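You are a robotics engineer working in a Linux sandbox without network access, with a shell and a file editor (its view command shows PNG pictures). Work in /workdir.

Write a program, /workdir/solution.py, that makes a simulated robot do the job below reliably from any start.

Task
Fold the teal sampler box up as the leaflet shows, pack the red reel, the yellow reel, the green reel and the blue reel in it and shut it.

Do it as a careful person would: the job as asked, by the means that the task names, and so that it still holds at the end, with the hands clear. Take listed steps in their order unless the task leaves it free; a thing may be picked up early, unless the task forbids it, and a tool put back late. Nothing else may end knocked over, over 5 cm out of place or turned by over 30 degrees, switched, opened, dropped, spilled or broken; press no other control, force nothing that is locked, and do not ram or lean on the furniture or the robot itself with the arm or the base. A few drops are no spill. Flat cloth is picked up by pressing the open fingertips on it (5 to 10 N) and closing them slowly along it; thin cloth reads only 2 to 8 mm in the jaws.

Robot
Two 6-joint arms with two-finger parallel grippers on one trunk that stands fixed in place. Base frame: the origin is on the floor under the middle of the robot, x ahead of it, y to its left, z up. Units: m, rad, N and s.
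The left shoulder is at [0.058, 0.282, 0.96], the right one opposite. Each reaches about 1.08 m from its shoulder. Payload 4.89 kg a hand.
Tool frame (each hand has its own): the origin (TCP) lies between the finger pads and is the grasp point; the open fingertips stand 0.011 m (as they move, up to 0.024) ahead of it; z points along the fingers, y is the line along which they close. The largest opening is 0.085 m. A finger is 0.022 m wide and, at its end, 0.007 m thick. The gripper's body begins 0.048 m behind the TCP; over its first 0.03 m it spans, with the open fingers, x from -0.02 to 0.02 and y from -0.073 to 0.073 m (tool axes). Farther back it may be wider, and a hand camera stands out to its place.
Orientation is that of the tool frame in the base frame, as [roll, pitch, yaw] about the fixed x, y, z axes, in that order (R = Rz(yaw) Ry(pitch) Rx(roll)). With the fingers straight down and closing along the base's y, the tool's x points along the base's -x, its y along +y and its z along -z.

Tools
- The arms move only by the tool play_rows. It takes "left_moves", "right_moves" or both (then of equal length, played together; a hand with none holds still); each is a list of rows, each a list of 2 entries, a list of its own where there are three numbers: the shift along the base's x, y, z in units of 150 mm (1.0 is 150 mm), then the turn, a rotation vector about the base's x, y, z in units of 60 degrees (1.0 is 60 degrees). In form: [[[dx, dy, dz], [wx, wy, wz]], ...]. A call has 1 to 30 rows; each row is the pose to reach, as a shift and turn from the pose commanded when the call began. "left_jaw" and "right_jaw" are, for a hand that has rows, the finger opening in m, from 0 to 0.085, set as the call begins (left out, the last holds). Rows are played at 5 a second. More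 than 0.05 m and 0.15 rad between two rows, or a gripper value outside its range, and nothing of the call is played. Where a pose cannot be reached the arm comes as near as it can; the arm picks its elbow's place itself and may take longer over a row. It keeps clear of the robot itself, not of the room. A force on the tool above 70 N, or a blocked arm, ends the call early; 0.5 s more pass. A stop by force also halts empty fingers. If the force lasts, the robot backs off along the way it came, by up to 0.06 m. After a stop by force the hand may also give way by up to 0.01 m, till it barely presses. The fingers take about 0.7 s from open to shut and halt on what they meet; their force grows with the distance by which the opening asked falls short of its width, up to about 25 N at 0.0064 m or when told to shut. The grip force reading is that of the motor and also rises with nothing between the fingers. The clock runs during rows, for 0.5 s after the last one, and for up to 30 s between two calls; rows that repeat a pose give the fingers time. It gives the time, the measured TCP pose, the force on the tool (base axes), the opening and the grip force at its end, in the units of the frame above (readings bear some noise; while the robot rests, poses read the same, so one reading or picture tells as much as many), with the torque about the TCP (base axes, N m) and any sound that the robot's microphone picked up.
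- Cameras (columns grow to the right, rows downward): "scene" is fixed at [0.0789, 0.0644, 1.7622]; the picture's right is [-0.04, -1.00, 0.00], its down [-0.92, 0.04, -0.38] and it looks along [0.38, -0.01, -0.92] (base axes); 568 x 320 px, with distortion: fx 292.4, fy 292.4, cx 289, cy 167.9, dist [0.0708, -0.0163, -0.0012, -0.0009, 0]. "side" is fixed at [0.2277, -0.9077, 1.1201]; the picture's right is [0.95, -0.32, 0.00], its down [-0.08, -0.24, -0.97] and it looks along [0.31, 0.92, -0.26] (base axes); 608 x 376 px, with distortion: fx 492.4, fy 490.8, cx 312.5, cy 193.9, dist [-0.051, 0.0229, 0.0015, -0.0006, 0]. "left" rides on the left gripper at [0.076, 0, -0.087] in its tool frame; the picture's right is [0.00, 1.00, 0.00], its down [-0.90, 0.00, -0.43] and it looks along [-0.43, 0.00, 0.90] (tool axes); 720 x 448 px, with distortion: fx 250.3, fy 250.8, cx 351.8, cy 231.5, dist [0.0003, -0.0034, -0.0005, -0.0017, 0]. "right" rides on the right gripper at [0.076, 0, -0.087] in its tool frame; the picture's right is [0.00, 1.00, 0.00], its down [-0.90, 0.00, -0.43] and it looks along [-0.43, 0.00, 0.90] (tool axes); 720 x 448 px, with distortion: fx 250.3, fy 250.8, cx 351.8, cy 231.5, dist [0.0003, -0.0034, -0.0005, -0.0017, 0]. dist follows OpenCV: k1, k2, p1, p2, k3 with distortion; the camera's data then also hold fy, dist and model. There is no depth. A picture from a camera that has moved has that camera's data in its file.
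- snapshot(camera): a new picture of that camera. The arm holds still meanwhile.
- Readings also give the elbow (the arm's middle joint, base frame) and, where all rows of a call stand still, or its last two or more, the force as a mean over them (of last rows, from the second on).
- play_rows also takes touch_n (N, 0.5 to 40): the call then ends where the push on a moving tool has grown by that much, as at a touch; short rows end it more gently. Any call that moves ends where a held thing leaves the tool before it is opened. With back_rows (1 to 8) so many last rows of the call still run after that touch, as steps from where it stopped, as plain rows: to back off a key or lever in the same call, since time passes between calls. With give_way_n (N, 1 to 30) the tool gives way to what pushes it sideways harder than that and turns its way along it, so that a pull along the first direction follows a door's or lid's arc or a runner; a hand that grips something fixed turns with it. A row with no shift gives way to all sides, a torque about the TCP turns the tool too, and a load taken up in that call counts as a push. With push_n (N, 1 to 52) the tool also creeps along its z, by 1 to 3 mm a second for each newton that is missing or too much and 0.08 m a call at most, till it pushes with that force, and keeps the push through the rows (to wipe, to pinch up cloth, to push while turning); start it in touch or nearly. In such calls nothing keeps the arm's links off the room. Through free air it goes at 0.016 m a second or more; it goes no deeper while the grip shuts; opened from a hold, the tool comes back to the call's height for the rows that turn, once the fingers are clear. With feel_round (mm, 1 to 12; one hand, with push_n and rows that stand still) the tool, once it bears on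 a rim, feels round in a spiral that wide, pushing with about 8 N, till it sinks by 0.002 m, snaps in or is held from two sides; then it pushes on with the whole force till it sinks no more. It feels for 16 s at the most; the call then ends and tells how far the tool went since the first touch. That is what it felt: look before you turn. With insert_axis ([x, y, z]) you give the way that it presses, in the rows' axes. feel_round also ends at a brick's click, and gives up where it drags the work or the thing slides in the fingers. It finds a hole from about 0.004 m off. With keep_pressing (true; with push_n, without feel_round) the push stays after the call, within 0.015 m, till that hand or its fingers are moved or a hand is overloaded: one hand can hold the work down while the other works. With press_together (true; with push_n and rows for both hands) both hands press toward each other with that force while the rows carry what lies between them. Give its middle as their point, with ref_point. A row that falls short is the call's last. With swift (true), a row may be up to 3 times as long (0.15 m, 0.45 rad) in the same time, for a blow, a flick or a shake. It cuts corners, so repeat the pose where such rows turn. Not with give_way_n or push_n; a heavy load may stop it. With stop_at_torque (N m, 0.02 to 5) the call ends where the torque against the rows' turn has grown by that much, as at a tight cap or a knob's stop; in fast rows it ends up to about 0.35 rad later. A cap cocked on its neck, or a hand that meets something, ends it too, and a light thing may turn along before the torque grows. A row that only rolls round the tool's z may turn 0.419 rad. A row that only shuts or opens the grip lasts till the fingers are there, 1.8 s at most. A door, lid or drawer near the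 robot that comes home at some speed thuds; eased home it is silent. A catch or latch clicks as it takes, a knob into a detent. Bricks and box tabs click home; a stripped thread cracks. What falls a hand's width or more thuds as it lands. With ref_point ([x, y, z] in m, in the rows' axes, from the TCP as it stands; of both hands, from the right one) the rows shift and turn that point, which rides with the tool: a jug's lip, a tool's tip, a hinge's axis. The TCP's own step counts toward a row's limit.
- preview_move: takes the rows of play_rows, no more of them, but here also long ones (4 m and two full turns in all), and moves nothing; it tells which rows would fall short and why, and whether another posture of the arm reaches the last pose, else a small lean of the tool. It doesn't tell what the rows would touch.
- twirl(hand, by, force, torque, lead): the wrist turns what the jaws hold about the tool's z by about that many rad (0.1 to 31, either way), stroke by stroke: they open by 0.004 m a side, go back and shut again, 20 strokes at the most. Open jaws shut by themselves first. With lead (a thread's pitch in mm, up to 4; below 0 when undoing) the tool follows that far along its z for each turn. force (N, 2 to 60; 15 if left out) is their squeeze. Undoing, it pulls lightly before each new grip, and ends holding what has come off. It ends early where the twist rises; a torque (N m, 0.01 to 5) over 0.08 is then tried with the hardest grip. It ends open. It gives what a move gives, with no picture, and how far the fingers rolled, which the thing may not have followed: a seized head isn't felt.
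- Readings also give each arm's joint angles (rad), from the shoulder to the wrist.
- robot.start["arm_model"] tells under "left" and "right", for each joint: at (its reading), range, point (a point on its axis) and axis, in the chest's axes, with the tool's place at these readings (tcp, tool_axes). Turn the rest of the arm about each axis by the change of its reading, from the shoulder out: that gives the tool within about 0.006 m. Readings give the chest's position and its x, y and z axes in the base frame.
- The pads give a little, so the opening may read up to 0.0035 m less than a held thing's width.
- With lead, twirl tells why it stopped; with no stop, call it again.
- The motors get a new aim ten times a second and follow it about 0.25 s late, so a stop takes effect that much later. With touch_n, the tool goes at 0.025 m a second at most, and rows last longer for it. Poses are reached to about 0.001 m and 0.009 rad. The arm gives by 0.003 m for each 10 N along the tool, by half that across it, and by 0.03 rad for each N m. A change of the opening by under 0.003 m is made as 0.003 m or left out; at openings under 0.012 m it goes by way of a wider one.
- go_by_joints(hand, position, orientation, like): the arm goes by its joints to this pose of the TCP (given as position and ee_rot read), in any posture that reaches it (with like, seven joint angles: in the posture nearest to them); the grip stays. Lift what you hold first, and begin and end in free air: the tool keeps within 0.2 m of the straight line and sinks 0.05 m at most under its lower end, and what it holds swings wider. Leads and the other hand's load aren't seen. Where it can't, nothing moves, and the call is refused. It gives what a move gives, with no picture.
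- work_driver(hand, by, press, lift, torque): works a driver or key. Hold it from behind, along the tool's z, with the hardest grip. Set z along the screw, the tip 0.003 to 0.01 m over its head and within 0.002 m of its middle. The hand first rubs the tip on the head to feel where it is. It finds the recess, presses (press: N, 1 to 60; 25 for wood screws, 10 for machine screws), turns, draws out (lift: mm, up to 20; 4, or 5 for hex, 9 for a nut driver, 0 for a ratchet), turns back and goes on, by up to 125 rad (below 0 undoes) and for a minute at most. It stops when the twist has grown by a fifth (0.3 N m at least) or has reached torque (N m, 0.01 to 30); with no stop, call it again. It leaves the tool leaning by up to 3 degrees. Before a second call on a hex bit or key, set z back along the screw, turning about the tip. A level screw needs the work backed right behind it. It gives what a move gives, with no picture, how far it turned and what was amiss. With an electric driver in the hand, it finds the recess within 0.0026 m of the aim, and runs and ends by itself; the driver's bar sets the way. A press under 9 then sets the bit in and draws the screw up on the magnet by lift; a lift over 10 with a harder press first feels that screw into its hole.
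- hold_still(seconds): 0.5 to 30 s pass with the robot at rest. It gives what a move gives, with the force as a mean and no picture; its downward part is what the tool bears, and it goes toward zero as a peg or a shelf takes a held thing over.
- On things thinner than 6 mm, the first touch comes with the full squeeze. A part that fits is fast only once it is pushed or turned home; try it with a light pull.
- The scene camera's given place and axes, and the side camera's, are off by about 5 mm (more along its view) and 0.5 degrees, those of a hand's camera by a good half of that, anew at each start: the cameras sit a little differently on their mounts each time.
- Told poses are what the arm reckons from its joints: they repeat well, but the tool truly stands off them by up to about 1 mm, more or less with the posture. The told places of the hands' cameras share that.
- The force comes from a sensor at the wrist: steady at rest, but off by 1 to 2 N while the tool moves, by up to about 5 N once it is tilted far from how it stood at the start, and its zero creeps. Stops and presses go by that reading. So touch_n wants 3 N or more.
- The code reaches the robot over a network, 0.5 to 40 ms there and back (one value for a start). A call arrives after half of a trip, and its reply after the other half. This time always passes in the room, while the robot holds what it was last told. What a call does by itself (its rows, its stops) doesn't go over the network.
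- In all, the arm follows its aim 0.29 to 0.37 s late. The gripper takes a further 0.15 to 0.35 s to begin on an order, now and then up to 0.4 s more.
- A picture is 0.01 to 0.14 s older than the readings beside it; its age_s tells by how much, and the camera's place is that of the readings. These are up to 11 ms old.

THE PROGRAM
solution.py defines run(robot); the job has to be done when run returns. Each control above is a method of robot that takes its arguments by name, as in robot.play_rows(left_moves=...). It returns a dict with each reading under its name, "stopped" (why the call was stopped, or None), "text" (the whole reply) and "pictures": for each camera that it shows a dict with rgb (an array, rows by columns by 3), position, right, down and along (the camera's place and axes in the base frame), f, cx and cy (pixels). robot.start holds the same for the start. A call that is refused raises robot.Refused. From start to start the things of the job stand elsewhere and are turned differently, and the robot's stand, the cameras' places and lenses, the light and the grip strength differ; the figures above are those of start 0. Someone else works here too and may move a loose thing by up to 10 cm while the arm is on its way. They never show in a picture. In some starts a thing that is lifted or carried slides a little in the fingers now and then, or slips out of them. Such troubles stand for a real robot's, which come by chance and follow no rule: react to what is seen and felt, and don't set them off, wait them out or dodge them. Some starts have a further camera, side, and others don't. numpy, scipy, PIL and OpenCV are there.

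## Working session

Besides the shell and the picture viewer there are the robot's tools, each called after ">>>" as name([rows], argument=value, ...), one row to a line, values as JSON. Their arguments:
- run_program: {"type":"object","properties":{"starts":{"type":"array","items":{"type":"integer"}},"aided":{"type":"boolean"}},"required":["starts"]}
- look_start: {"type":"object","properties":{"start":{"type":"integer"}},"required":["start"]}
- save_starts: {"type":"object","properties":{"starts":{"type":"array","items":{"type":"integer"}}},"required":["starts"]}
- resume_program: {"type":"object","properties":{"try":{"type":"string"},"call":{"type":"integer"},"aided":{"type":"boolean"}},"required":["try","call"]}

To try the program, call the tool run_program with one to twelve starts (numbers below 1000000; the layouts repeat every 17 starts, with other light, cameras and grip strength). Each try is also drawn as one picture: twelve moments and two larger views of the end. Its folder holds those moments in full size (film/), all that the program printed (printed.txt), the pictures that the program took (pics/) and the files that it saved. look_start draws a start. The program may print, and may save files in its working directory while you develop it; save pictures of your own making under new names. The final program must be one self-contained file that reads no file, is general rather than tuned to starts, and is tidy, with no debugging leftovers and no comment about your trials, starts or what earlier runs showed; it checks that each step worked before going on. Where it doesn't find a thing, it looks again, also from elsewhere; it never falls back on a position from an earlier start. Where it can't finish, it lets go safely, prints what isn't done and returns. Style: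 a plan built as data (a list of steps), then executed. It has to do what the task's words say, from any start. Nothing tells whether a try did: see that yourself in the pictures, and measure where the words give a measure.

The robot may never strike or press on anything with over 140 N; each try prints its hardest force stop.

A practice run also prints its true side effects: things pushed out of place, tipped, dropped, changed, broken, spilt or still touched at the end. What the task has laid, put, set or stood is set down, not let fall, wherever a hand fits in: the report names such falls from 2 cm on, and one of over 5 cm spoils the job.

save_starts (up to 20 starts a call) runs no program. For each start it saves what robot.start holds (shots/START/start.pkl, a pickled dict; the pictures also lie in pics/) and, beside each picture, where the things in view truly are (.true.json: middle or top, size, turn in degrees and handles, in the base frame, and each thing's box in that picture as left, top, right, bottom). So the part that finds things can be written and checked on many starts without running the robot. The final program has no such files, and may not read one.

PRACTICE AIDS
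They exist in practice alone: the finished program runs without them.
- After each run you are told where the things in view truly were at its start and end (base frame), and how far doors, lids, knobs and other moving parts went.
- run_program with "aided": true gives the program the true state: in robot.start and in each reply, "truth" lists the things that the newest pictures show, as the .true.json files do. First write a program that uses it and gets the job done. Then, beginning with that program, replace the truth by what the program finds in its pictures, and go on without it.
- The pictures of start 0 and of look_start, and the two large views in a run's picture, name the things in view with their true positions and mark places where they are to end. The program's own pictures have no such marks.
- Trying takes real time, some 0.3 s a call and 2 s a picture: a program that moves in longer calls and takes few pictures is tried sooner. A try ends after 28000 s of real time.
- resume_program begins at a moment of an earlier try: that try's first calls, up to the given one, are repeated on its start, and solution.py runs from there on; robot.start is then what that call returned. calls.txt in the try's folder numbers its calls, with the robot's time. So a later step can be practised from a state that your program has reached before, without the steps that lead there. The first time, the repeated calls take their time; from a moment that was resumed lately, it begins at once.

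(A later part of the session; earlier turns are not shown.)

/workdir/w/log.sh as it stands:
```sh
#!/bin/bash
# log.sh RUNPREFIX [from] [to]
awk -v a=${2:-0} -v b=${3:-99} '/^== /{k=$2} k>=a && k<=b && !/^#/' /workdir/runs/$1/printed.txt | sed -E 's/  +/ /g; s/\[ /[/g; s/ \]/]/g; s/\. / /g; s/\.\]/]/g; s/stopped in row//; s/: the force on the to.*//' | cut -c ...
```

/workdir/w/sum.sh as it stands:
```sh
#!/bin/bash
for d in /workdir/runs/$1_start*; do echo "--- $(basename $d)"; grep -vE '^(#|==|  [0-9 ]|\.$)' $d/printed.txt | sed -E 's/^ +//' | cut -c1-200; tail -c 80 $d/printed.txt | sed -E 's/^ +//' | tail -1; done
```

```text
truly, parts that move: teal sampler box right lid wing turns from 90 (shut) to 0 (open) degrees: 0 at the start, 0 to 0 on the way, 0 at the end; teal sampler box lid flap turns from 90 (shut) to 0 (open) degrees: 0 at the start, 0 to 0 on the way, 0 at the end; teal sampler box lid turns from 90 (shut) to 0 (open) degrees: -0 at the start, -0.1 to -0 on the way, -0.1 at the end; teal sampler box right back ear turns from 90 (shut) to 0 (open) degrees: 0 at the start, -55.9 to 161.5 on the way, 83.6 at the end; light switch rocker turns from -7 (shut) to 7 (open) degrees: 7 at the start, 7 to 7 on the way, 7 at the end; teal sampler box left back ear turns from 90 (shut) to 0 (open) degrees: 0 at the start, -48.9 to 165.7 on the way, 85.7 at the end; teal sampler box left side turns from 90 (shut) to 0 (open) degrees: 0 at the start, 0 to 151.8 on the way, 88.9 at the end; teal sampler box right side turns from 90 (shut) to 0 (open) degrees: -0 at the start, -0 to 153.7 on the way, 90.2 at the end
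                                                                                                                                                                                                                                                                                                                                                                                                                                                                                                                                                                                                                                                                                                                                                                                                                                                                                                                                                                                                                                                                                                                                                                                                                                                                                                                                                                                                                                                                                                                                                                                                                                                                                                                                                                                                                                                                                                                                                                                                                                                                                                                                                                                                                                                                                                                                                                                                                                                                                                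                                                  FAILED 6 fold the front wall up and lock it 188.1

start 5: the program ran to its end; ended at 416 s after 216 calls; force stops 0; side effects: none; picture: runs/038_start5/film.png
truly, at the start (base frame, m): teal sampler box middle [0.406, -0.078, 0.746], turned -97.0 degrees; red reel middle [0.332, 0.13, 0.761], turned -52.0 degrees; teal sampler box inside top [0.407, -0.078, 0.748], turned -97.0 degrees; yellow reel middle [0.618, 0.081, 0.761], turned 95.0 degrees; green reel middle [0.422, 0.13, 0.761], turned -91.0 degrees; blue reel middle [0.55, 0.154, 0.761], turned -68.0 degrees; show tray leaflet middle [0.804, 0.475, 0.884], turned -90.0 degrees; corner post middle [0.57, 0.435, 0.768], turned -90.0 degrees; corner post middle [0.57, 0.385, 0.768], turned -90.0 degrees; side rail middle [0.668, 0.36, 0.753], turned -90.0 degrees; side rail middle [0.62, 0.36, 0.753], turned -90.0 degrees; corner post middle [0.57, 0.335, 0.768], turned -90.0 degrees; corner post middle [0.57, 0.285, 0.768], turned -90.0 degrees; teal sampler box lid middle [0.587, -0.1, 0.746], turned to 0.0 degrees (shut 90.0, open 0.0); teal sampler box back wall middle [0.499, -0.09, 0.746], turned to -0.0 degrees (shut 90.0, open 0.0); teal sampler box right lid wing middle [0.579, -0.194, 0.746], turned to 0.0 degrees (shut 90.0, open 0.0)
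truly, at the end (base frame, m): teal sampler box middle [0.383, -0.068, 0.746], turned -96.0 degrees; red reel middle [0.356, -0.098, 0.764], turned -13.0 degrees; teal sampler box inside top [0.385, -0.068, 0.748], turned -96.0 degrees; yellow reel middle [0.413, -0.104, 0.764], turned 135.0 degrees; green reel middle [0.364, -0.032, 0.764], turned -28.0 degrees; blue reel middle [0.419, -0.038, 0.764], turned -5.0 degrees; teal sampler box left lid wing middle [0.395, 0.007, 0.775], turned to 93.7 degrees (shut 90.0, open 0.0); teal sampler box right lid wing middle [0.379, -0.144, 0.775], turned to 93.7 degrees (shut 90.0, open 0.0); teal sampler box right back ear middle [0.445, -0.131, 0.769], turned to 89.5 degrees (shut 90.0, open 0.0); teal sampler box left side middle [0.391, 0.014, 0.769], turned to 89.1 degrees (shut 90.0, open 0.0); teal sampler box right side middle [0.375, -0.149, 0.769], turned to 89.1 degrees (shut 90.0, open 0.0); teal sampler box left back ear middle [0.457, -0.018, 0.769], turned to 89.5 degrees (shut 90.0, open 0.0); teal sampler box lid middle [0.39, -0.068, 0.792], turned to 92.5 degrees (shut 90.0, open 0.0); teal sampler box back wall middle [0.455, -0.075, 0.769], turned to 87.2 degrees (shut 90.0, open 0.0); teal sampler box left front ear middle [0.32, -0.008, 0.769], turned to 89.6 degrees (shut 90.0, open 0.0); teal sampler box wall top middle [0.315, -0.061, 0.792], turned to 78.9 degrees (shut 90.0, open 0.0)
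truly, parts that move: teal sampler box lid turns from 90 (shut) to 0 (open) degrees: 0 at the start, -0.1 to 92.5 on the way, 92.5 at the end; teal sampler box back wall turns from 90 (shut) to 0 (open) degrees: -0 at the start, -0.6 to 90.5 on the way, 87.2 at the end; teal sampler box right lid wing turns from 90 (shut) to 0 (open) degrees: 0 at the start, 0 to 168.9 on the way, 93.7 at the end; teal sampler box right back ear turns from 90 (shut) to 0 (open) degrees: 0 at the start, -57.6 to 164.8 on the way, 89.5 at the end; teal sampler box left back ear turns from 90 (shut) to 0 (open) degrees: 0 at the start, -49.9 to 167.1 on the way, 89.5 at the end; teal sampler box left side turns from 90 (shut) to 0 (open) degrees: 0 at the start, 0 to 152.1 on the way, 89.1 at the end; teal sampler box right side turns from 90 (shut) to 0 (open) degrees: 0 at the start, 0 to 154.3 on the way, 89.1 at the end; teal sampler box left lid wing turns from 90 (shut) to 0 (open) degrees: 0 at the start, 0 to 168.6 on the way, 93.7 at the end
                                                                                                                                                                                                                                                                                                                                                                                                                                                                                                                                                                                                                                                                                                                                                                                                                                                                                                                                                                                                                                                                                                                                                                                                                                                                                                                                                                                                       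                                                                                                                                                                                                                                                                                                                                                                                                                                                                                                                                                                                                                                                                                                                                                                                                                                                                                                                                                                                                                                                                                                                                                                                  DONE 416.4

start 6: the program ran to its end; ended at 223 s after 118 calls; force stops 0; side effects: none; picture: runs/038_start6/film.png
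truly, at the start (base frame, m): teal sampler box middle [0.453, -0.126, 0.746], turned -99.0 degrees; red reel middle [0.369, 0.111, 0.761], turned -96.0 degrees; teal sampler box inside top [0.454, -0.126, 0.748], turned -99.0 degrees; yellow reel middle [0.497, 0.071, 0.761], turned -114.0 degrees; green reel middle [0.596, 0.046, 0.761], turned -81.0 degrees; blue reel middle [0.349, 0.042, 0.761], turned 5.0 degrees; corner post middle [0.67, 0.285, 0.768], turned -90.0 degrees; corner post middle [0.67, 0.335, 0.768], turned -90.0 degrees; corner post middle [0.67, 0.235, 0.768], turned -90.0 degrees; corner post middle [0.67, 0.385, 0.768], turned -90.0 degrees; side rail middle [0.72, 0.31, 0.753], turned -90.0 degrees; end board middle [0.615, 0.16, 0.765], turned 0.0 degrees; show tray middle [0.491, 0.31, 0.757], turned -90.0 degrees; side rail middle [0.768, 0.31, 0.753], turned -90.0 degrees; teal sampler box right lid wing middle [0.621, -0.249, 0.746], turned to 0.0 degrees (shut 90.0, open 0.0); teal sampler box right back ear middle [0.528, -0.244, 0.746], turned to 0.0 degrees (shut 90.0, open 0.0)
truly, at the end (base frame, m): teal sampler box middle [0.494, -0.086, 0.747], turned -99.0 degrees; red reel middle [0.369, 0.111, 0.761], turned -96.0 degrees; teal sampler box inside top [0.496, -0.087, 0.748], turned -99.0 degrees; yellow reel middle [0.497, 0.071, 0.761], turned -114.0 degrees; green reel middle [0.596, 0.046, 0.761], turned -81.0 degrees; blue reel middle [0.349, 0.042, 0.761], turned 5.0 degrees; teal sampler box right lid wing middle [0.663, -0.208, 0.747], turned to -0.0 degrees (shut 90.0, open 0.0); teal sampler box left lid wing middle [0.693, -0.023, 0.747], turned to 0.1 degrees (shut 90.0, open 0.0); teal sampler box lid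 middle [0.675, -0.115, 0.747], turned to -0.0 degrees (shut 90.0, open 0.0); teal sampler box lid flap middle [0.759, -0.129, 0.747], turned to 0.0 degrees (shut 90.0, open 0.0); teal sampler box left back ear middle [0.572, -0.042, 0.769], turned to 85.8 degrees (shut 90.0, open 0.0); teal sampler box back wall middle [0.587, -0.101, 0.747], turned to 0.0 degrees (shut 90.0, open 0.0); teal sampler box right back ear middle [0.555, -0.153, 0.769], turned to 85.6 degrees (shut 90.0, open 0.0); teal sampler box left side middle [0.507, -0.006, 0.769], turned to 88.8 degrees (shut 90.0, open 0.0); teal sampler box right side middle [0.481, -0.167, 0.769], turned to 88.8 degrees (shut 90.0, open 0.0); sampler box leaflet middle [0.905, -0.03, 0.884], turned -88.0 degrees
truly, parts that move: teal sampler box right lid wing turns from 90 (shut) to 0 (open) degrees: 0 at the start, -0.1 to 0 on the way, -0 at the end; teal sampler box right back ear turns from 90 (shut) to 0 (open) degrees: 0 at the start, -50.7 to 166.2 on the way, 85.6 at the end; teal sampler box left back ear turns from 90 (shut) to 0 (open) degrees: 0 at the start, -49.4 to 165.9 on the way, 85.8 at the end; teal sampler box left side turns from 90 (shut) to 0 (open) degrees: 0 at the start, 0 to 151.9 on the way, 88.8 at the end; teal sampler box right side turns from 90 (shut) to 0 (open) degrees: 0 at the start, 0 to 152.3 on the way, 88.8 at the end; teal sampler box back wall turns from 90 (shut) to 0 (open) degrees: -0 at the start, -0.6 to 0.2 on the way, 0 at the end; teal sampler box left lid wing turns from 90 (shut) to 0 (open) degrees: 0 at the start, 0 to 0.1 on the way, 0.1 at the end; teal sampler box lid turns from 90 (shut) to 0 (open) degrees: -0 at the start, -0.1 to -0 on the way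, -0 at the end
                                                                                                                                                                                                                                                                                                                                                                                                                                                                                                                                                                                                                                                                                                                                                                                                                                                                                                                                                                                                                                                                                                                                                                                                                                                                                                                                                                                                                                                                                                                                                                                                                                                                                                                                                                                                                                                                                                                                                                                                                                                                                                                                                                                                                                                                                                                                                                                                                                                                                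                                                                               FAILED 8 crease the right wing 222.8

start 8: the program ran to its end; ended at 178 s after 96 calls; force stops 3, the hardest at 70 N; side effects: none; picture: runs/038_start8/film.png
truly, at the start (base frame, m): teal sampler box middle [0.368, -0.108, 0.746], turned -86.0 degrees; red reel middle [0.283, 0.112, 0.761], turned -91.0 degrees; teal sampler box inside top [0.37, -0.108, 0.748], turned -86.0 degrees; yellow reel middle [0.376, 0.09, 0.761], turned -69.0 degrees; green reel middle [0.596, 0.081, 0.761], turned 33.0 degrees; blue reel middle [0.503, 0.083, 0.761], turned -157.0 degrees; corner post middle [0.57, 0.285, 0.768], turned -90.0 degrees; corner post middle [0.57, 0.235, 0.768], turned -90.0 degrees; corner post middle [0.57, 0.335, 0.768], turned -90.0 degrees; side rail middle [0.62, 0.31, 0.753], turned -90.0 degrees; side rail middle [0.668, 0.31, 0.753], turned -90.0 degrees; corner post middle [0.57, 0.385, 0.768], turned -90.0 degrees; end board middle [0.515, 0.16, 0.765], turned 0.0 degrees; show tray leaflet middle [0.804, 0.425, 0.884], turned -90.0 degrees; teal sampler box right lid wing middle [0.56, -0.189, 0.746], turned to 0.0 degrees (shut 90.0, open 0.0); teal sampler box right back ear middle [0.469, -0.206, 0.746], turned to 0.0 degrees (shut 90.0, open 0.0)
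truly, at the end (base frame, m): teal sampler box middle [0.401, -0.106, 0.746], turned -85.0 degrees; red reel middle [0.283, 0.112, 0.761], turned -91.0 degrees; teal sampler box inside top [0.402, -0.106, 0.748], turned -85.0 degrees; yellow reel middle [0.376, 0.09, 0.761], turned -69.0 degrees; green reel middle [0.596, 0.081, 0.761], turned 33.0 degrees; blue reel middle [0.503, 0.083, 0.761], turned -157.0 degrees; teal sampler box left side middle [0.394, -0.025, 0.769], turned to 89.8 degrees (shut 90.0, open 0.0); teal sampler box left back ear middle [0.466, -0.045, 0.769], turned to 86.2 degrees (shut 90.0, open 0.0); teal sampler box inner wall middle [0.256, -0.118, 0.747], turned to -0.1 degrees (shut 90.0, open 0.0); teal sampler box wall top middle [0.281, -0.116, 0.747], turned to -0.0 degrees (shut 90.0, open 0.0); teal sampler box left front ear middle [0.324, -0.059, 0.769], turned to 80.4 degrees (shut 90.0, open 0.0); teal sampler box front wall middle [0.307, -0.114, 0.747], turned to 0.0 degrees (shut 90.0, open 0.0); teal sampler box back wall middle [0.495, -0.099, 0.746], turned to 0.0 degrees (shut 90.0, open 0.0); teal sampler box right front ear middle [0.332, -0.165, 0.769], turned to 80.5 degrees (shut 90.0, open 0.0); teal sampler box right back ear middle [0.475, -0.157, 0.769], turned to 86.8 degrees (shut 90.0, open 0.0); teal sampler box right side middle [0.407, -0.188, 0.769], turned to 89.4 degrees (shut 90.0, open 0.0)
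truly, parts that move: teal sampler box right lid wing turns from 90 (shut) to 0 (open) degrees: 0 at the start, 0 to 0 on the way, 0 at the end; teal sampler box right back ear turns from 90 (shut) to 0 (open) degrees: 0 at the start, -51.5 to 167.5 on the way, 86.8 at the end; teal sampler box left back ear turns from 90 (shut) to 0 (open) degrees: 0 at the start, -54 to 166.1 on the way, 86.2 at the end; teal sampler box right side turns from 90 (shut) to 0 (open) degrees: 0 at the start, 0 to 152.5 on the way, 89.4 at the end; teal sampler box left side turns from 90 (shut) to 0 (open) degrees: 0 at the start, 0 to 153.2 on the way, 89.8 at the end; teal sampler box back wall turns from 90 (shut) to 0 (open) degrees: -0 at the start, -0 to 0.3 on the way, 0 at the end; teal sampler box left lid wing turns from 90 (shut) to 0 (open) degrees: 0 at the start, 0 to 0 on the way, 0 at the end; teal sampler box lid turns from 90 (shut) to 0 (open) degrees: -0 at the start, -0 to -0 on the way, -0 at the end
                                                                                                                                                                                                                                                                                                                                                                                                                                                                                                                                                                                                                                                                                                                                                                                                                                                                                                                                                                                                                                                                                                                                                                                                                                                                                                                                                                                                                                  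                                                                                                                                                                                                                                                                                                                                                                                                                                                                                                                                                                                                                                                                                                                                                                                                                                                                                                                                                                                                                                                                                                                FAILED 6 fold the front wall up and lock it 177.6

start 10: the program ran to its end; ended at 434 s after 224 calls; force stops 0; side effects: none; picture: runs/038_start10/film.png
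truly, at the start (base frame, m): teal sampler box middle [0.535, -0.027, 0.746], turned -97.0 degrees; red reel middle [0.4, 0.194, 0.761], turned 107.0 degrees; teal sampler box inside top [0.536, -0.027, 0.748], turned -97.0 degrees; yellow reel middle [0.484, 0.179, 0.761], turned -53.0 degrees; green reel middle [0.637, 0.146, 0.761], turned -119.0 degrees; blue reel middle [0.752, 0.207, 0.761], turned -59.0 degrees; end board middle [0.665, 0.26, 0.765], turned 0.0 degrees; corner post middle [0.72, 0.335, 0.768], turned -90.0 degrees; corner post middle [0.72, 0.385, 0.768], turned -90.0 degrees; show tray middle [0.541, 0.41, 0.757], turned -90.0 degrees; end board middle [0.48, 0.26, 0.765], turned 0.0 degrees; corner post middle [0.72, 0.435, 0.768], turned -90.0 degrees; corner post middle [0.72, 0.485, 0.768], turned -90.0 degrees; teal sampler box right side middle [0.522, -0.131, 0.746], turned to 0.0 degrees (shut 90.0, open 0.0); side rail middle [0.77, 0.41, 0.753], turned -90.0 degrees; teal sampler box right back ear middle [0.614, -0.142, 0.746], turned to 0.0 degrees (shut 90.0, open 0.0)
truly, at the end (base frame, m): teal sampler box middle [0.537, -0.013, 0.746], turned -96.0 degrees; red reel middle [0.511, -0.044, 0.764], turned 146.0 degrees; teal sampler box inside top [0.539, -0.013, 0.748], turned -96.0 degrees; yellow reel middle [0.568, -0.048, 0.764], turned -14.0 degrees; green reel middle [0.52, 0.023, 0.764], turned -57.0 degrees; blue reel middle [0.575, 0.017, 0.764], turned 4.0 degrees; teal sampler box left lid wing middle [0.55, 0.062, 0.774], turned to 94.7 degrees (shut 90.0, open 0.0); teal sampler box right lid wing middle [0.534, -0.089, 0.774], turned to 94.5 degrees (shut 90.0, open 0.0); teal sampler box right back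 ear middle [0.6, -0.076, 0.769], turned to 89.5 degrees (shut 90.0, open 0.0); teal sampler box left side middle [0.546, 0.068, 0.769], turned to 89.2 degrees (shut 90.0, open 0.0); teal sampler box right side middle [0.529, -0.095, 0.769], turned to 89.2 degrees (shut 90.0, open 0.0); teal sampler box left back ear middle [0.611, 0.036, 0.769], turned to 89.5 degrees (shut 90.0, open 0.0); teal sampler box lid middle [0.544, -0.014, 0.791], turned to 92.9 degrees (shut 90.0, open 0.0); teal sampler box back wall middle [0.61, -0.021, 0.769], turned to 87.2 degrees (shut 90.0, open 0.0); teal sampler box left front ear middle [0.475, 0.047, 0.769], turned to 89.6 degrees (shut 90.0, open 0.0); teal sampler box wall top middle [0.469, -0.006, 0.792], turned to 80.1 degrees (shut 90.0, open 0.0)
truly, parts that move: teal sampler box right side turns from 90 (shut) to 0 (open) degrees: 0 at the start, 0 to 153 on the way, 89.2 at the end; teal sampler box right back ear turns from 90 (shut) to 0 (open) degrees: 0 at the start, -53.2 to 164.2 on the way, 89.5 at the end; teal sampler box left back ear turns from 90 (shut) to 0 (open) degrees: 0 at the start, -49 to 168.1 on the way, 89.5 at the end; teal sampler box left side turns from 90 (shut) to 0 (open) degrees: 0 at the start, 0 to 151.8 on the way, 89.2 at the end; teal sampler box right lid wing turns from 90 (shut) to 0 (open) degrees: 0 at the start, 0 to 170.1 on the way, 94.5 at the end; teal sampler box back wall turns from 90 (shut) to 0 (open) degrees: -0 at the start, -0.6 to 90.6 on the way, 87.2 at the end; teal sampler box left lid wing turns from 90 (shut) to 0 (open) degrees: 0 at the start, 0 to 170.6 on the way, 94.7 at the end; teal sampler box lid turns from 90 (shut) to 0 (open) degrees: 0 at the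 start, -2.6 to 92.9 on the way, 92.9 at the end
                                                                                                                                                                                                                                                                                                                                                                                                                                                                                                                                                                                                                                                                                                                                                                                                                                                                                                                                                                                                                                                                                                                                                                                                                                                                                                                                                                                                                                                                                                                                                                                                                                                                                                                                                                                                                                                                                                                                                                                                                                                                                                                                                                                                                                                                                                                                                                                                                                               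                                                                                                                                          DONE 434.2

start 11: the program ran to its end; ended at 162 s after 86 calls; force stops 3, the hardest at 70 N; side effects: none; picture: runs/038_start11/film.png
truly, at the start (base frame, m): teal sampler box middle [0.457, -0.102, 0.746], turned -87.0 degrees; red reel middle [0.317, 0.085, 0.761], turned -84.0 degrees; teal sampler box inside top [0.459, -0.102, 0.748], turned -87.0 degrees; yellow reel middle [0.399, 0.051, 0.761], turned -68.0 degrees; green reel middle [0.523, 0.087, 0.761], turned -80.0 degrees; blue reel middle [0.605, 0.101, 0.761], turned 54.0 degrees; corner post middle [0.62, 0.285, 0.768], turned -90.0 degrees; corner post middle [0.62, 0.335, 0.768], turned -90.0 degrees; corner post middle [0.62, 0.235, 0.768], turned -90.0 degrees; side rail middle [0.67, 0.31, 0.753], turned -90.0 degrees; corner post middle [0.62, 0.385, 0.768], turned -90.0 degrees; side rail middle [0.718, 0.31, 0.753], turned -90.0 degrees; teal sampler box right lid wing middle [0.647, -0.187, 0.746], turned to 0.0 degrees (shut 90.0, open 0.0); end board middle [0.565, 0.16, 0.765], turned 0.0 degrees; show tray leaflet middle [0.854, 0.425, 0.884], turned -90.0 degrees; teal sampler box right back ear middle [0.556, -0.202, 0.746], turned to 0.0 degrees (shut 90.0, open 0.0)
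truly, at the end (base frame, m): teal sampler box middle [0.459, -0.103, 0.746], turned -87.0 degrees; red reel middle [0.317, 0.085, 0.761], turned -84.0 degrees; teal sampler box inside top [0.46, -0.102, 0.748], turned -87.0 degrees; yellow reel middle [0.399, 0.051, 0.761], turned -68.0 degrees; green reel middle [0.473, 0.032, 0.761], turned -85.0 degrees; blue reel middle [0.605, 0.101, 0.761], turned 54.0 degrees; teal sampler box left side middle [0.454, -0.021, 0.769], turned to 89.1 degrees (shut 90.0, open 0.0); teal sampler box left back ear middle [0.526, -0.042, 0.769], turned to 86.1 degrees (shut 90.0, open 0.0); teal sampler box inner wall middle [0.313, -0.11, 0.747], turned to -0.0 degrees (shut 90.0, open 0.0); teal sampler box wall top middle [0.339, -0.109, 0.747], turned to -0.0 degrees (shut 90.0, open 0.0); teal sampler box left front ear middle [0.383, -0.053, 0.769], turned to 81.0 degrees (shut 90.0, open 0.0); teal sampler box front wall middle [0.365, -0.108, 0.747], turned to 0.4 degrees (shut 90.0, open 0.0); teal sampler box back wall middle [0.553, -0.097, 0.747], turned to 0.0 degrees (shut 90.0, open 0.0); teal sampler box right front ear middle [0.389, -0.16, 0.769], turned to 80.6 degrees (shut 90.0, open 0.0); teal sampler box right back ear middle [0.532, -0.155, 0.769], turned to 85.3 degrees (shut 90.0, open 0.0); teal sampler box right side middle [0.463, -0.184, 0.769], turned to 89.8 degrees (shut 90.0, open 0.0)
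truly, parts that move: teal sampler box right lid wing turns from 90 (shut) to 0 (open) degrees: 0 at the start, 0 to 0 on the way, -0 at the end; teal sampler box right back ear turns from 90 (shut) to 0 (open) degrees: 0 at the start, -53.7 to 165 on the way, 85.3 at the end; teal sampler box left back ear turns from 90 (shut) to 0 (open) degrees: 0 at the start, -49.8 to 166.2 on the way, 86.1 at the end; teal sampler box right side turns from 90 (shut) to 0 (open) degrees: 0 at the start, 0 to 153.1 on the way, 89.8 at the end; teal sampler box left lid wing turns from 90 (shut) to 0 (open) degrees: 0 at the start, 0 to 0 on the way, -0 at the end; teal sampler box left side turns from 90 (shut) to 0 (open) degrees: 0 at the start, 0 to 152 on the way, 89.1 at the end; teal sampler box back wall turns from 90 (shut) to 0 (open) degrees: -0 at the start, -0 to 0.2 on the way, 0 at the end; teal sampler box lid turns from 90 (shut) to 0 (open) degrees: 0 at the start, 0 to 0 on the way, -0 at the end
                                                                                                                                                                                                                                                                                                                                                                                                                                                                                                                                                                                                                                                                                                                                                                                                                                                                                                                                                                                                                                                                                                                                                                                                                                                                                                                                                                                                                                     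                                                                                                                                                                                                                                                                                                                                                                                                                                                                                                                                                                                                                                                                                                                                                                                                                                                                                                                                                                                                                                                                                                             FAILED 6 fold the front wall up and lock it 162.5

start 12: the program ran to its end; ended at 433 s after 219 calls; force stops 1, the hardest at 70 N; side effects: none; picture: runs/038_start12/film.png
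truly, at the start (base frame, m): teal sampler box middle [0.344, -0.108, 0.746], turned -102.0 degrees; red reel middle [0.245, 0.096, 0.761], turned 162.0 degrees; teal sampler box inside top [0.346, -0.108, 0.748], turned -102.0 degrees; yellow reel middle [0.359, 0.107, 0.761], turned 148.0 degrees; green reel middle [0.464, 0.103, 0.761], turned -115.0 degrees; blue reel middle [0.595, 0.073, 0.761], turned -103.0 degrees; corner post middle [0.57, 0.235, 0.768], turned -90.0 degrees; corner post middle [0.57, 0.285, 0.768], turned -90.0 degrees; end board middle [0.515, 0.16, 0.765], turned 0.0 degrees; side rail middle [0.62, 0.31, 0.753], turned -90.0 degrees; corner post middle [0.57, 0.335, 0.768], turned -90.0 degrees; side rail middle [0.668, 0.31, 0.753], turned -90.0 degrees; teal sampler box lid flap middle [0.606, -0.164, 0.746], turned to 0.0 degrees (shut 90.0, open 0.0); teal sampler box right lid wing middle [0.506, -0.239, 0.746], turned to 0.0 degrees (shut 90.0, open 0.0); corner post middle [0.57, 0.385, 0.768], turned -90.0 degrees; teal sampler box lid middle [0.523, -0.146, 0.746], turned to -0.0 degrees (shut 90.0, open 0.0)
truly, at the end (base frame, m): teal sampler box middle [0.395, -0.107, 0.746], turned -101.0 degrees; red reel middle [0.366, -0.135, 0.764], turned -165.0 degrees; teal sampler box inside top [0.397, -0.107, 0.748], turned -101.0 degrees; yellow reel middle [0.421, -0.146, 0.764], turned -179.0 degrees; green reel middle [0.379, -0.07, 0.764], turned -105.0 degrees; blue reel middle [0.434, -0.081, 0.764], turned -94.0 degrees; teal sampler box left lid wing middle [0.414, -0.033, 0.775], turned to 94.6 degrees (shut 90.0, open 0.0); teal sampler box right back ear middle [0.452, -0.175, 0.769], turned to 89.4 degrees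 (shut 90.0, open 0.0); teal sampler box left side middle [0.411, -0.026, 0.769], turned to 89.1 degrees (shut 90.0, open 0.0); teal sampler box right lid wing middle [0.385, -0.182, 0.775], turned to 94.1 degrees (shut 90.0, open 0.0); teal sampler box right side middle [0.38, -0.187, 0.769], turned to 89.1 degrees (shut 90.0, open 0.0); teal sampler box left back ear middle [0.473, -0.065, 0.769], turned to 89.4 degrees (shut 90.0, open 0.0); teal sampler box lid middle [0.402, -0.108, 0.792], turned to 92.3 degrees (shut 90.0, open 0.0); teal sampler box back wall middle [0.467, -0.121, 0.769], turned to 87.2 degrees (shut 90.0, open 0.0); teal sampler box left front ear middle [0.339, -0.041, 0.769], turned to 89.6 degrees (shut 90.0, open 0.0); teal sampler box wall top middle [0.328, -0.094, 0.792], turned to 79.7 degrees (shut 90.0, open 0.0)
truly, parts that move: teal sampler box lid flap turns from 90 (shut) to 0 (open) degrees: 0 at the start, 0 to 124.6 on the way, 87.2 at the end; teal sampler box right lid wing turns from 90 (shut) to 0 (open) degrees: 0 at the start, 0 to 169.4 on the way, 94.1 at the end; teal sampler box lid turns from 90 (shut) to 0 (open) degrees: -0 at the start, -3.4 to 92.3 on the way, 92.3 at the end; teal sampler box right back ear turns from 90 (shut) to 0 (open) degrees: 0 at the start, -53.4 to 166 on the way, 89.4 at the end; teal sampler box left back ear turns from 90 (shut) to 0 (open) degrees: 0 at the start, -48.9 to 165.9 on the way, 89.4 at the end; teal sampler box left side turns from 90 (shut) to 0 (open) degrees: 0 at the start, 0 to 151.8 on the way, 89.1 at the end; teal sampler box back wall turns from 90 (shut) to 0 (open) degrees: -0 at the start, -0.6 to 90.6 on the way, 87.2 at the end; teal sampler box right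 side turns from 90 (shut) to 0 (open) degrees: 0 at the start, 0 to 153 on the way, 89.1 at the end
                                                                                                                                                                                                                                                                                                                                                                                                                                                                                                                                                                                                                                                                                                                                                                                                                                                                                                                                                                                                                                                                                                                                                                                                                                                                                                                                                                                                                                                                                                                                                                                                                                                                                                                                                                                                                                                                                                                                                                                                                                                                                                                                                                                                                                                                                                                                                                                           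                                                                                                                                                                                              DONE 432.5

start 13: the program ran to its end; ended at 404 s after 208 calls; force stops 0; side effects: none; picture: runs/038_start13/film.png
truly, at the start (base frame, m): teal sampler box middle [0.446, -0.078, 0.746], turned -107.0 degrees; red reel middle [0.291, 0.062, 0.761], turned 123.0 degrees; teal sampler box inside top [0.448, -0.079, 0.748], turned -107.0 degrees; yellow reel middle [0.416, 0.085, 0.761], turned 101.0 degrees; green reel middle [0.504, 0.095, 0.761], turned -108.0 degrees; blue reel middle [0.6, 0.058, 0.761], turned -113.0 degrees; corner post middle [0.62, 0.235, 0.768], turned -90.0 degrees; corner post middle [0.62, 0.285, 0.768], turned -90.0 degrees; end board middle [0.565, 0.16, 0.765], turned 0.0 degrees; corner post middle [0.62, 0.335, 0.768], turned -90.0 degrees; side rail middle [0.67, 0.31, 0.753], turned -90.0 degrees; corner post middle [0.62, 0.385, 0.768], turned -90.0 degrees; show tray middle [0.441, 0.31, 0.757], turned -90.0 degrees; light switch rocker middle [0.936, -0.2, 1.143], turned to 7.0 degrees (shut -7.0, open 7.0); teal sampler box right lid wing middle [0.597, -0.222, 0.746], turned to 0.0 degrees (shut 90.0, open 0.0); side rail middle [0.718, 0.31, 0.753], turned -90.0 degrees
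truly, at the end (base frame, m): teal sampler box middle [0.45, -0.088, 0.746], turned -105.0 degrees; red reel middle [0.419, -0.113, 0.764], turned 153.0 degrees; teal sampler box inside top [0.452, -0.088, 0.748], turned -105.0 degrees; yellow reel middle [0.472, -0.128, 0.764], turned 131.0 degrees; green reel middle [0.435, -0.049, 0.764], turned -102.0 degrees; blue reel middle [0.489, -0.064, 0.764], turned -59.0 degrees; teal sampler box left lid wing middle [0.474, -0.016, 0.774], turned to 95.8 degrees (shut 90.0, open 0.0); teal sampler box right back ear middle [0.502, -0.16, 0.769], turned to 89.5 degrees (shut 90.0, open 0.0); teal sampler box left side middle [0.471, -0.009, 0.769], turned to 89.3 degrees (shut 90.0, open 0.0); teal sampler box right lid wing middle [0.435, -0.162, 0.774], turned to 94.0 degrees (shut 90.0, open 0.0); teal sampler box right side middle [0.429, -0.167, 0.769], turned to 89.3 degrees (shut 90.0, open 0.0); teal sampler box left back ear middle [0.531, -0.051, 0.769], turned to 89.5 degrees (shut 90.0, open 0.0); teal sampler box lid middle [0.457, -0.09, 0.791], turned to 93.4 degrees (shut 90.0, open 0.0); teal sampler box back wall middle [0.52, -0.107, 0.769], turned to 87.3 degrees (shut 90.0, open 0.0); teal sampler box left front ear middle [0.398, -0.019, 0.769], turned to 89.6 degrees (shut 90.0, open 0.0); teal sampler box wall top middle [0.384, -0.07, 0.792], turned to 80.4 degrees (shut 90.0, open 0.0)
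truly, parts that move: light switch rocker turns from -7 (shut) to 7 (open) degrees: 7 at the start, 7 to 7 on the way, 7 at the end; teal sampler box right lid wing turns from 90 (shut) to 0 (open) degrees: 0 at the start, 0 to 171.3 on the way, 94 at the end; teal sampler box right back ear turns from 90 (shut) to 0 (open) degrees: 0 at the start, -56.4 to 166.5 on the way, 89.5 at the end; teal sampler box left side turns from 90 (shut) to 0 (open) degrees: -0 at the start, -0 to 153.3 on the way, 89.3 at the end; teal sampler box left back ear turns from 90 (shut) to 0 (open) degrees: 0 at the start, -54.4 to 167.2 on the way, 89.5 at the end; teal sampler box back wall turns from 90 (shut) to 0 (open) degrees: -0 at the start, -0.3 to 90.6 on the way, 87.3 at the end; teal sampler box right side turns from 90 (shut) to 0 (open) degrees: 0 at the start, 0 to 153.9 on the way, 89.3 at the end; teal sampler box lid turns from 90 (shut) to 0 (open) degrees: -0 at the start, -3.4 to 93.4 on the way, 93.4 at the end
                                                                                                                                                                                                                                                                                                                                                                                                                                                                                                                                                                                                                                                                                                                                                                                                                                                                                                                                                                                                                                                                                                                                                                                                                                                                                                                                                                                                                        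                                                                                                                                                                                                                                                                                                                                                                                                                                                                                                                                                                                                                                                                                                                                                                                                                                                                                                                                                                                                                                                                                                                                                                 DONE 404.4

start 15: the program ran to its end; ended at 432 s after 223 calls; force stops 0; side effects: none; picture: runs/038_start15/film.png
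truly, at the start (base frame, m): teal sampler box middle [0.543, -0.143, 0.746], turned -120.0 degrees; red reel middle [0.357, 0.037, 0.761], turned -32.0 degrees; teal sampler box inside top [0.544, -0.144, 0.748], turned -120.0 degrees; yellow reel middle [0.434, 0.049, 0.761], turned -90.0 degrees; green reel middle [0.549, 0.054, 0.761], turned 4.0 degrees; blue reel middle [0.696, -0.028, 0.761], turned -66.0 degrees; end board middle [0.615, 0.11, 0.765], turned 0.0 degrees; end board middle [0.43, 0.11, 0.765], turned 0.0 degrees; teal sampler box right side middle [0.491, -0.234, 0.746], turned to 0.0 degrees (shut 90.0, open 0.0); show tray middle [0.491, 0.26, 0.757], turned -90.0 degrees; corner post middle [0.67, 0.185, 0.768], turned -90.0 degrees; teal sampler box right back ear middle [0.572, -0.28, 0.746], turned to 0.0 degrees (shut 90.0, open 0.0); corner post middle [0.67, 0.235, 0.768], turned -90.0 degrees; teal sampler box back wall middle [0.625, -0.19, 0.746], turned to -0.0 degrees (shut 90.0, open 0.0); teal sampler box right front ear middle [0.407, -0.186, 0.746], turned to -0.0 degrees (shut 90.0, open 0.0); teal sampler box front wall middle [0.461, -0.096, 0.746], turned to -0.0 degrees (shut 90.0, open 0.0)
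truly, at the end (base frame, m): teal sampler box middle [0.542, -0.138, 0.746], turned -119.0 degrees; red reel middle [0.506, -0.157, 0.764], turned -17.0 degrees; teal sampler box inside top [0.543, -0.139, 0.748], turned -119.0 degrees; yellow reel middle [0.556, -0.184, 0.764], turned -1.0 degrees; green reel middle [0.539, -0.098, 0.764], turned -5.0 degrees; blue reel middle [0.587, -0.126, 0.764], turned -27.0 degrees; teal sampler box left lid wing middle [0.583, -0.074, 0.774], turned to 93.8 degrees (shut 90.0, open 0.0); teal sampler box right back ear middle [0.574, -0.221, 0.769], turned to 89.5 degrees (shut 90.0, open 0.0); teal sampler box left side middle [0.582, -0.067, 0.769], turned to 89.2 degrees (shut 90.0, open 0.0); teal sampler box back wall middle [0.605, -0.174, 0.769], turned to 87.2 degrees (shut 90.0, open 0.0); teal sampler box right lid wing middle [0.509, -0.207, 0.774], turned to 93.6 degrees (shut 90.0, open 0.0); teal sampler box lid middle [0.548, -0.142, 0.791], turned to 93.1 degrees (shut 90.0, open 0.0); teal sampler box left front ear middle [0.508, -0.059, 0.769], turned to 89.6 degrees (shut 90.0, open 0.0); teal sampler box right side middle [0.502, -0.21, 0.769], turned to 89.2 degrees (shut 90.0, open 0.0); teal sampler box left back ear middle [0.629, -0.123, 0.769], turned to 89.5 degrees (shut 90.0, open 0.0); teal sampler box wall top middle [0.482, -0.105, 0.792], turned to 79.3 degrees (shut 90.0, open 0.0)
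truly, parts that move: teal sampler box right side turns from 90 (shut) to 0 (open) degrees: 0 at the start, 0 to 152.2 on the way, 89.2 at the end; teal sampler box right back ear turns from 90 (shut) to 0 (open) degrees: 0 at the start, -50.4 to 166.5 on the way, 89.5 at the end; teal sampler box back wall turns from 90 (shut) to 0 (open) degrees: -0 at the start, -0.6 to 90.5 on the way, 87.2 at the end; teal sampler box right front ear turns from 90 (shut) to 0 (open) degrees: -0 at the start, -50.4 to 158.3 on the way, 89.6 at the end; teal sampler box front wall turns from 90 (shut) to 0 (open) degrees: -0 at the start, -0.3 to 90.7 on the way, 89.5 at the end; teal sampler box left side turns from 90 (shut) to 0 (open) degrees: 0 at the start, 0 to 151.3 on the way, 89.2 at the end; teal sampler box right lid wing turns from 90 (shut) to 0 (open) degrees: 0 at the start, 0 to 168.6 on the way, 93.6 at the end; teal sampler box left back ear turns from 90 (shut) to 0 (open) degrees: 0 at the start, -47 to 167.5 on the way, 89.5 at the end
                                                                                                                                                                                                                                                                                                                                                                                                                                                                                                                                                                                                                                                                                                                                                                                                                                                                                                                                                                                                                                                                                                                                                                                                                                                                                                                                                                                          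                                                                                                                                                                                                                                                                                                                                                                                                                                                                                                                                                                                                                                                                                                                                                                                                                                                                                                                                                                                                                                                                                                                                                                                               DONE 432.2
```

```bash
cd /workdir; bash w/sum.sh 038; W=170 bash w/log.sh 038_start11 6 6;  W=170 bash w/log.sh 038_start6 7 8
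```

```text
--- 038_start1
DONE 441.1
--- 038_start10
DONE 434.2
--- 038_start11
fold the front wall up and lock it: stopped in row 4 (right hand): the force on the tool passed its limit at 70 N (the readings are from after the stop); the commanded pose is now the measured one
fold the front wall up and lock it: stopped in row 4 (right hand): the force on the tool passed its limit at 70 N (the readings are from after the stop); the commanded pose is now the measured one
fold the front wall up and lock it: stopped in row 4 (right hand): the force on the tool passed its limit at 70 N (the readings are from after the stop); the commanded pose is now the measured one
FAILED 6 fold the front wall up and lock it 162.5
--- 038_start12
fold the front wall up and lock it: stopped in row 4 (right hand): the force on the tool passed its limit at 70 N (the readings are from after the stop); the commanded pose is now the measured one
DONE 432.5
--- 038_start13
DONE 404.4
--- 038_start15
pack the yellow reel: the reel isn't in the fingers
DONE 432.2
--- 038_start2
DONE 406.6
--- 038_start3
DONE 407.7
--- 038_start4
make room for the walls: stopped in row 9 (right hand): the force on the tool passed its limit at 70 N (the readings are from after the stop); the commanded pose is now the measured one
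fold the right ears in: the side rests at 82 degrees, its ears at 82 and 83
fold the front wall up and lock it: stopped in row 3 (right hand): the force on the tool passed its limit at 70 N (the readings are from after the stop); the commanded pose is now the measured one
fold the front wall up and lock it: stopped in row 5 (right hand): the force on the tool passed its limit at 70 N (the readings are from after the stop); the commanded pose is now the measured one
fold the front wall up and lock it: stopped in row 3 (right hand): the force on the tool passed its limit at 70 N (the readings are from after the stop); the commanded pose is now the measured one
FAILED 6 fold the front wall up and lock it 188.1
--- 038_start5
DONE 416.4
--- 038_start6
crease the right wing: something is under the fingers
crease the right wing: something is under the fingers
crease the right wing: something is under the fingers
FAILED 8 crease the right wing 222.8
--- 038_start8
fold the front wall up and lock it: stopped in row 3 (right hand): the force on the tool passed its limit at 70 N (the readings are from after the stop); the commanded pose is now the measured one
fold the front wall up and lock it: stopped in row 4 (right hand): the force on the tool passed its limit at 70 N (the readings are from after the stop); the commanded pose is now the measured one
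fold the front wall up and lock it: stopped in row 3 (right hand): the force on the tool passed its limit at 70 N (the readings are from after the stop); the commanded pose is now the measured one
FAILED 6 fold the front wall up and lock it 177.6
== 6 fold the front wall up and lock it call 62 t 122.5
 63 set_down:801 r[12 -176.8 40.3] F[0.4 0.2 -0.3] l[-41.8 25 40.2] F[0.7 1.1 0.2] 
 64 touch:593 r[11.3 -175.5 0.2] F[0.1 0.2 -0.2] l[-41.8 25.1 11.2] F[0.7 0.6 0]  14 (right hand): the force on the t
 65 hold_down:572 l[-41.5 24.2 5.9] F[-0.8 4.3 32.9] 
 66 pry:812 r[12.2 -176 0.1] F[1.3 0.3 5.4] 
 67 pry:814 r[12.6 -172.8 0] F[0.2 -2.1 2.8]  4 (right hand)
fold the front wall up and lock it:  4 (right hand)
 68 rise:604 l[-41.6 24.4 79.8] F[0.8 0.8 -0.5] r[13 -172.9 79.8] F[-0.3 0.6 -0.3] 
 69 hover:612 l[-84.4 -29.7 124.9] F[-0.1 -0.1 -0.3] r[85.1 -29.7 125] F[0.5 0.7 -0.2] 
 fit 71 123 105 [457.9 -102 2.8] 745.0 true at [1 0] -0.2
 reels 7 rygb 
 angle {'front wall': 0, 'wall top': 0.0, 'inner wall': 0.0} 0.84
 72 set_down:801 r[12 -175.7 40] F[-0.5 -0 -0.2] l[-42.1 25.9 39.8] F[1.1 1.2 0.3] 
 73 touch:593 r[11.5 -175.2 -0.1] F[-0.3 -0.5 0.3] l[-41.8 25.9 10.1] F[1.2 0.9 0.4]  14 (right hand): the force on the t
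 74 hold_down:572 l[-41.5 24.8 6] F[-1.1 4.2 33] 
 75 pry:812 r[12.4 -176.3 0] F[0.5 -0.3 6.2] 
 76 pry:814 r[13 -171.4 0.8] F[-0.9 -0 3.1]  4 (right hand)
fold the front wall up and lock it:  4 (right hand)
 77 rise:604 l[-41.8 25.1 79.3] F[0.9 0.8 -0.3] r[13.1 -172.4 79.2] F[-0.2 -0.3 -0.3] box=(459,-103,746,-87,0) 
 78 hover:612 l[-84.8 -28.9 124.6] F[0.1 0.2 0.1] r[85.4 -30.6 124] F[0.1 0.1 -0.1] 
 fit 80 127 106 [458.9 -102.2 2.9] 745.0 true at [0.8 0.1] -0.1
 reels 5 rygb 
 angle {'front wall': 0, 'wall top': 0.0, 'inner wall': 0.0} 0.88
 81 set_down:801 r[12 -176.1 39] F[-0.8 -0.7 0.3] l[-42.2 25.4 39.2] F[0.2 1 -0.1] 
 82 touch:593 r[11.8 -176.2 0.1] F[-0.3 -0.6 0] l[-42 25.8 10.3] F[0.5 0.7 0.3]  14 (right hand): the force on the t
 83 hold_down:572 l[-41.7 24.9 5.9] F[-1.6 4.3 33.6] 
 84 pry:812 r[12.1 -176.6 0.1] F[0.3 -3.5 6.1] 
 85 pry:814 r[12.7 -172.5 0.2] F[-0.2 -1.6 1.9]  4 (right hand)
fold the front wall up and lock it:  4 (right hand)
 86 rise:604 l[-42 24.9 78.8] F[0.5 0.8 -0.1] r[13.2 -172.9 79.9] F[-0.5 0.3 0.1] 
 FAILED 6 fold the front wall up and lock it 162.5
== 7 make room for the lid call 93 t 182.5
 94 make_room:767 l[-189.8 -0.4 125.3] F[0.1 -0.7 -0.1] r[-10 -0.1 10] F[-0.1 -0.3 -0] 
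 95 make_room:768 r[-61.2 -11.8 9.7] F[-0.2 -0.4 -0] box=(501,-83,747,-99,0) rbe=85.6 
 96 hover:612 l[-84.7 99.9 124.7] F[0.1 -0.3 -0.5] r[85.6 100.4 125.2] F[0.2 -0.1 -0.4] 
 fit 98 27 114 [503.8 -64.6 350.3] 745.0 true at [18.6 0.4] -0.7
 reels 3 rygb 
 99 make_room:767 l[-190 0.3 124.8] F[-0.3 0.1 0.7] r[-9.7 -0.1 9.9] F[-0.2 0 0.8] 
 100 make_room:768 r[-3.2 -10.4 10.1] F[-0.3 -0 0.4] box=(494,-86,746,-99,0) 
 101 hover:612 l[-84.9 100.2 124.8] F[0.2 -0 0] r[85.3 100.4 125.6] F[-0.1 0.2 0.3] 
 fit 103 27 121 [497.1 -68.1 350.6] 745.0 true at [18.1 -0.1] -0.4
 reels 3 rygb 
== 8 crease the right wing call 103 t 197.9
 104 set_down:801 r[128.1 196.5 40.1] F[-0.3 -0.2 0.1] l[-24.8 186.2 39.7] F[-0.1 0.6 -0.4] 
 105 touch:593 r[128.1 196.5 3.2] F[-0 -0.4 0.4] l[-24.8 185.6 11.3] F[-0.2 0.4 0.1]  11 (right hand): the force on the t
crease the right wing: something is under the fingers
 106 rise:604 l[-24.7 185.5 79.8] F[-0.1 -0.6 -1.2] r[128.5 196.1 79.5] F[-0.5 -0.3 -0.4] 
 107 hover:612 l[-85.1 -30.2 125.3] F[-0.4 -0.7 0.1] r[85.2 -30.6 124.6] F[-0.1 -1 0.1] 
 fit 109 29 84 [496.7 -69.2 350.8] 745.0 true at [17 -0] -0.2
 reels 5 rygb 
 110 set_down:801 r[128.8 195.9 39.7] F[-0.5 0.5 0.3] l[-24.6 186.1 40.9] F[0 0.4 0.8] 
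 111 touch:593 r[128.7 195.6 3] F[0.1 0.5 0.5] l[-24.7 185.2 10.9] F[0.5 1.3 1]  12 (right hand): the force on the t
crease the right wing: something is under the fingers
 112 rise:604 l[-24.8 185.4 80.2] F[0 0.3 -0.7] r[128.9 195.7 80.3] F[-0.3 0.6 -0.7] 
 113 hover:612 l[-84.7 -29.8 124.8] F[0.1 0.1 0.1] r[85.4 -29.8 125.1] F[-0.2 0.2 -0.2] 
 fit 115 29 83 [496.6 -69.1 350.5] 745.0 true at [17.1 0.2] -0.5
 reels 5 rygb 
 116 set_down:801 r[128.8 196.3 40.7] F[0 0.4 0.3] l[-25.2 186.1 40.4] F[0.7 0.5 0.1] 
 117 touch:593 r[128.7 196.6 3] F[-0.2 0.4 1] l[-25.5 185.9 10.9] F[0.9 0.1 -0.4]  11 (right hand): the force on the t
crease the right wing: something is under the fingers
 118 rise:604 l[-25.5 185.7 79.5] F[0.5 0.5 -1] r[128.8 196.1 79.9] F[0 0.3 -0] 
 FAILED 8 crease the right wing 222.8
```

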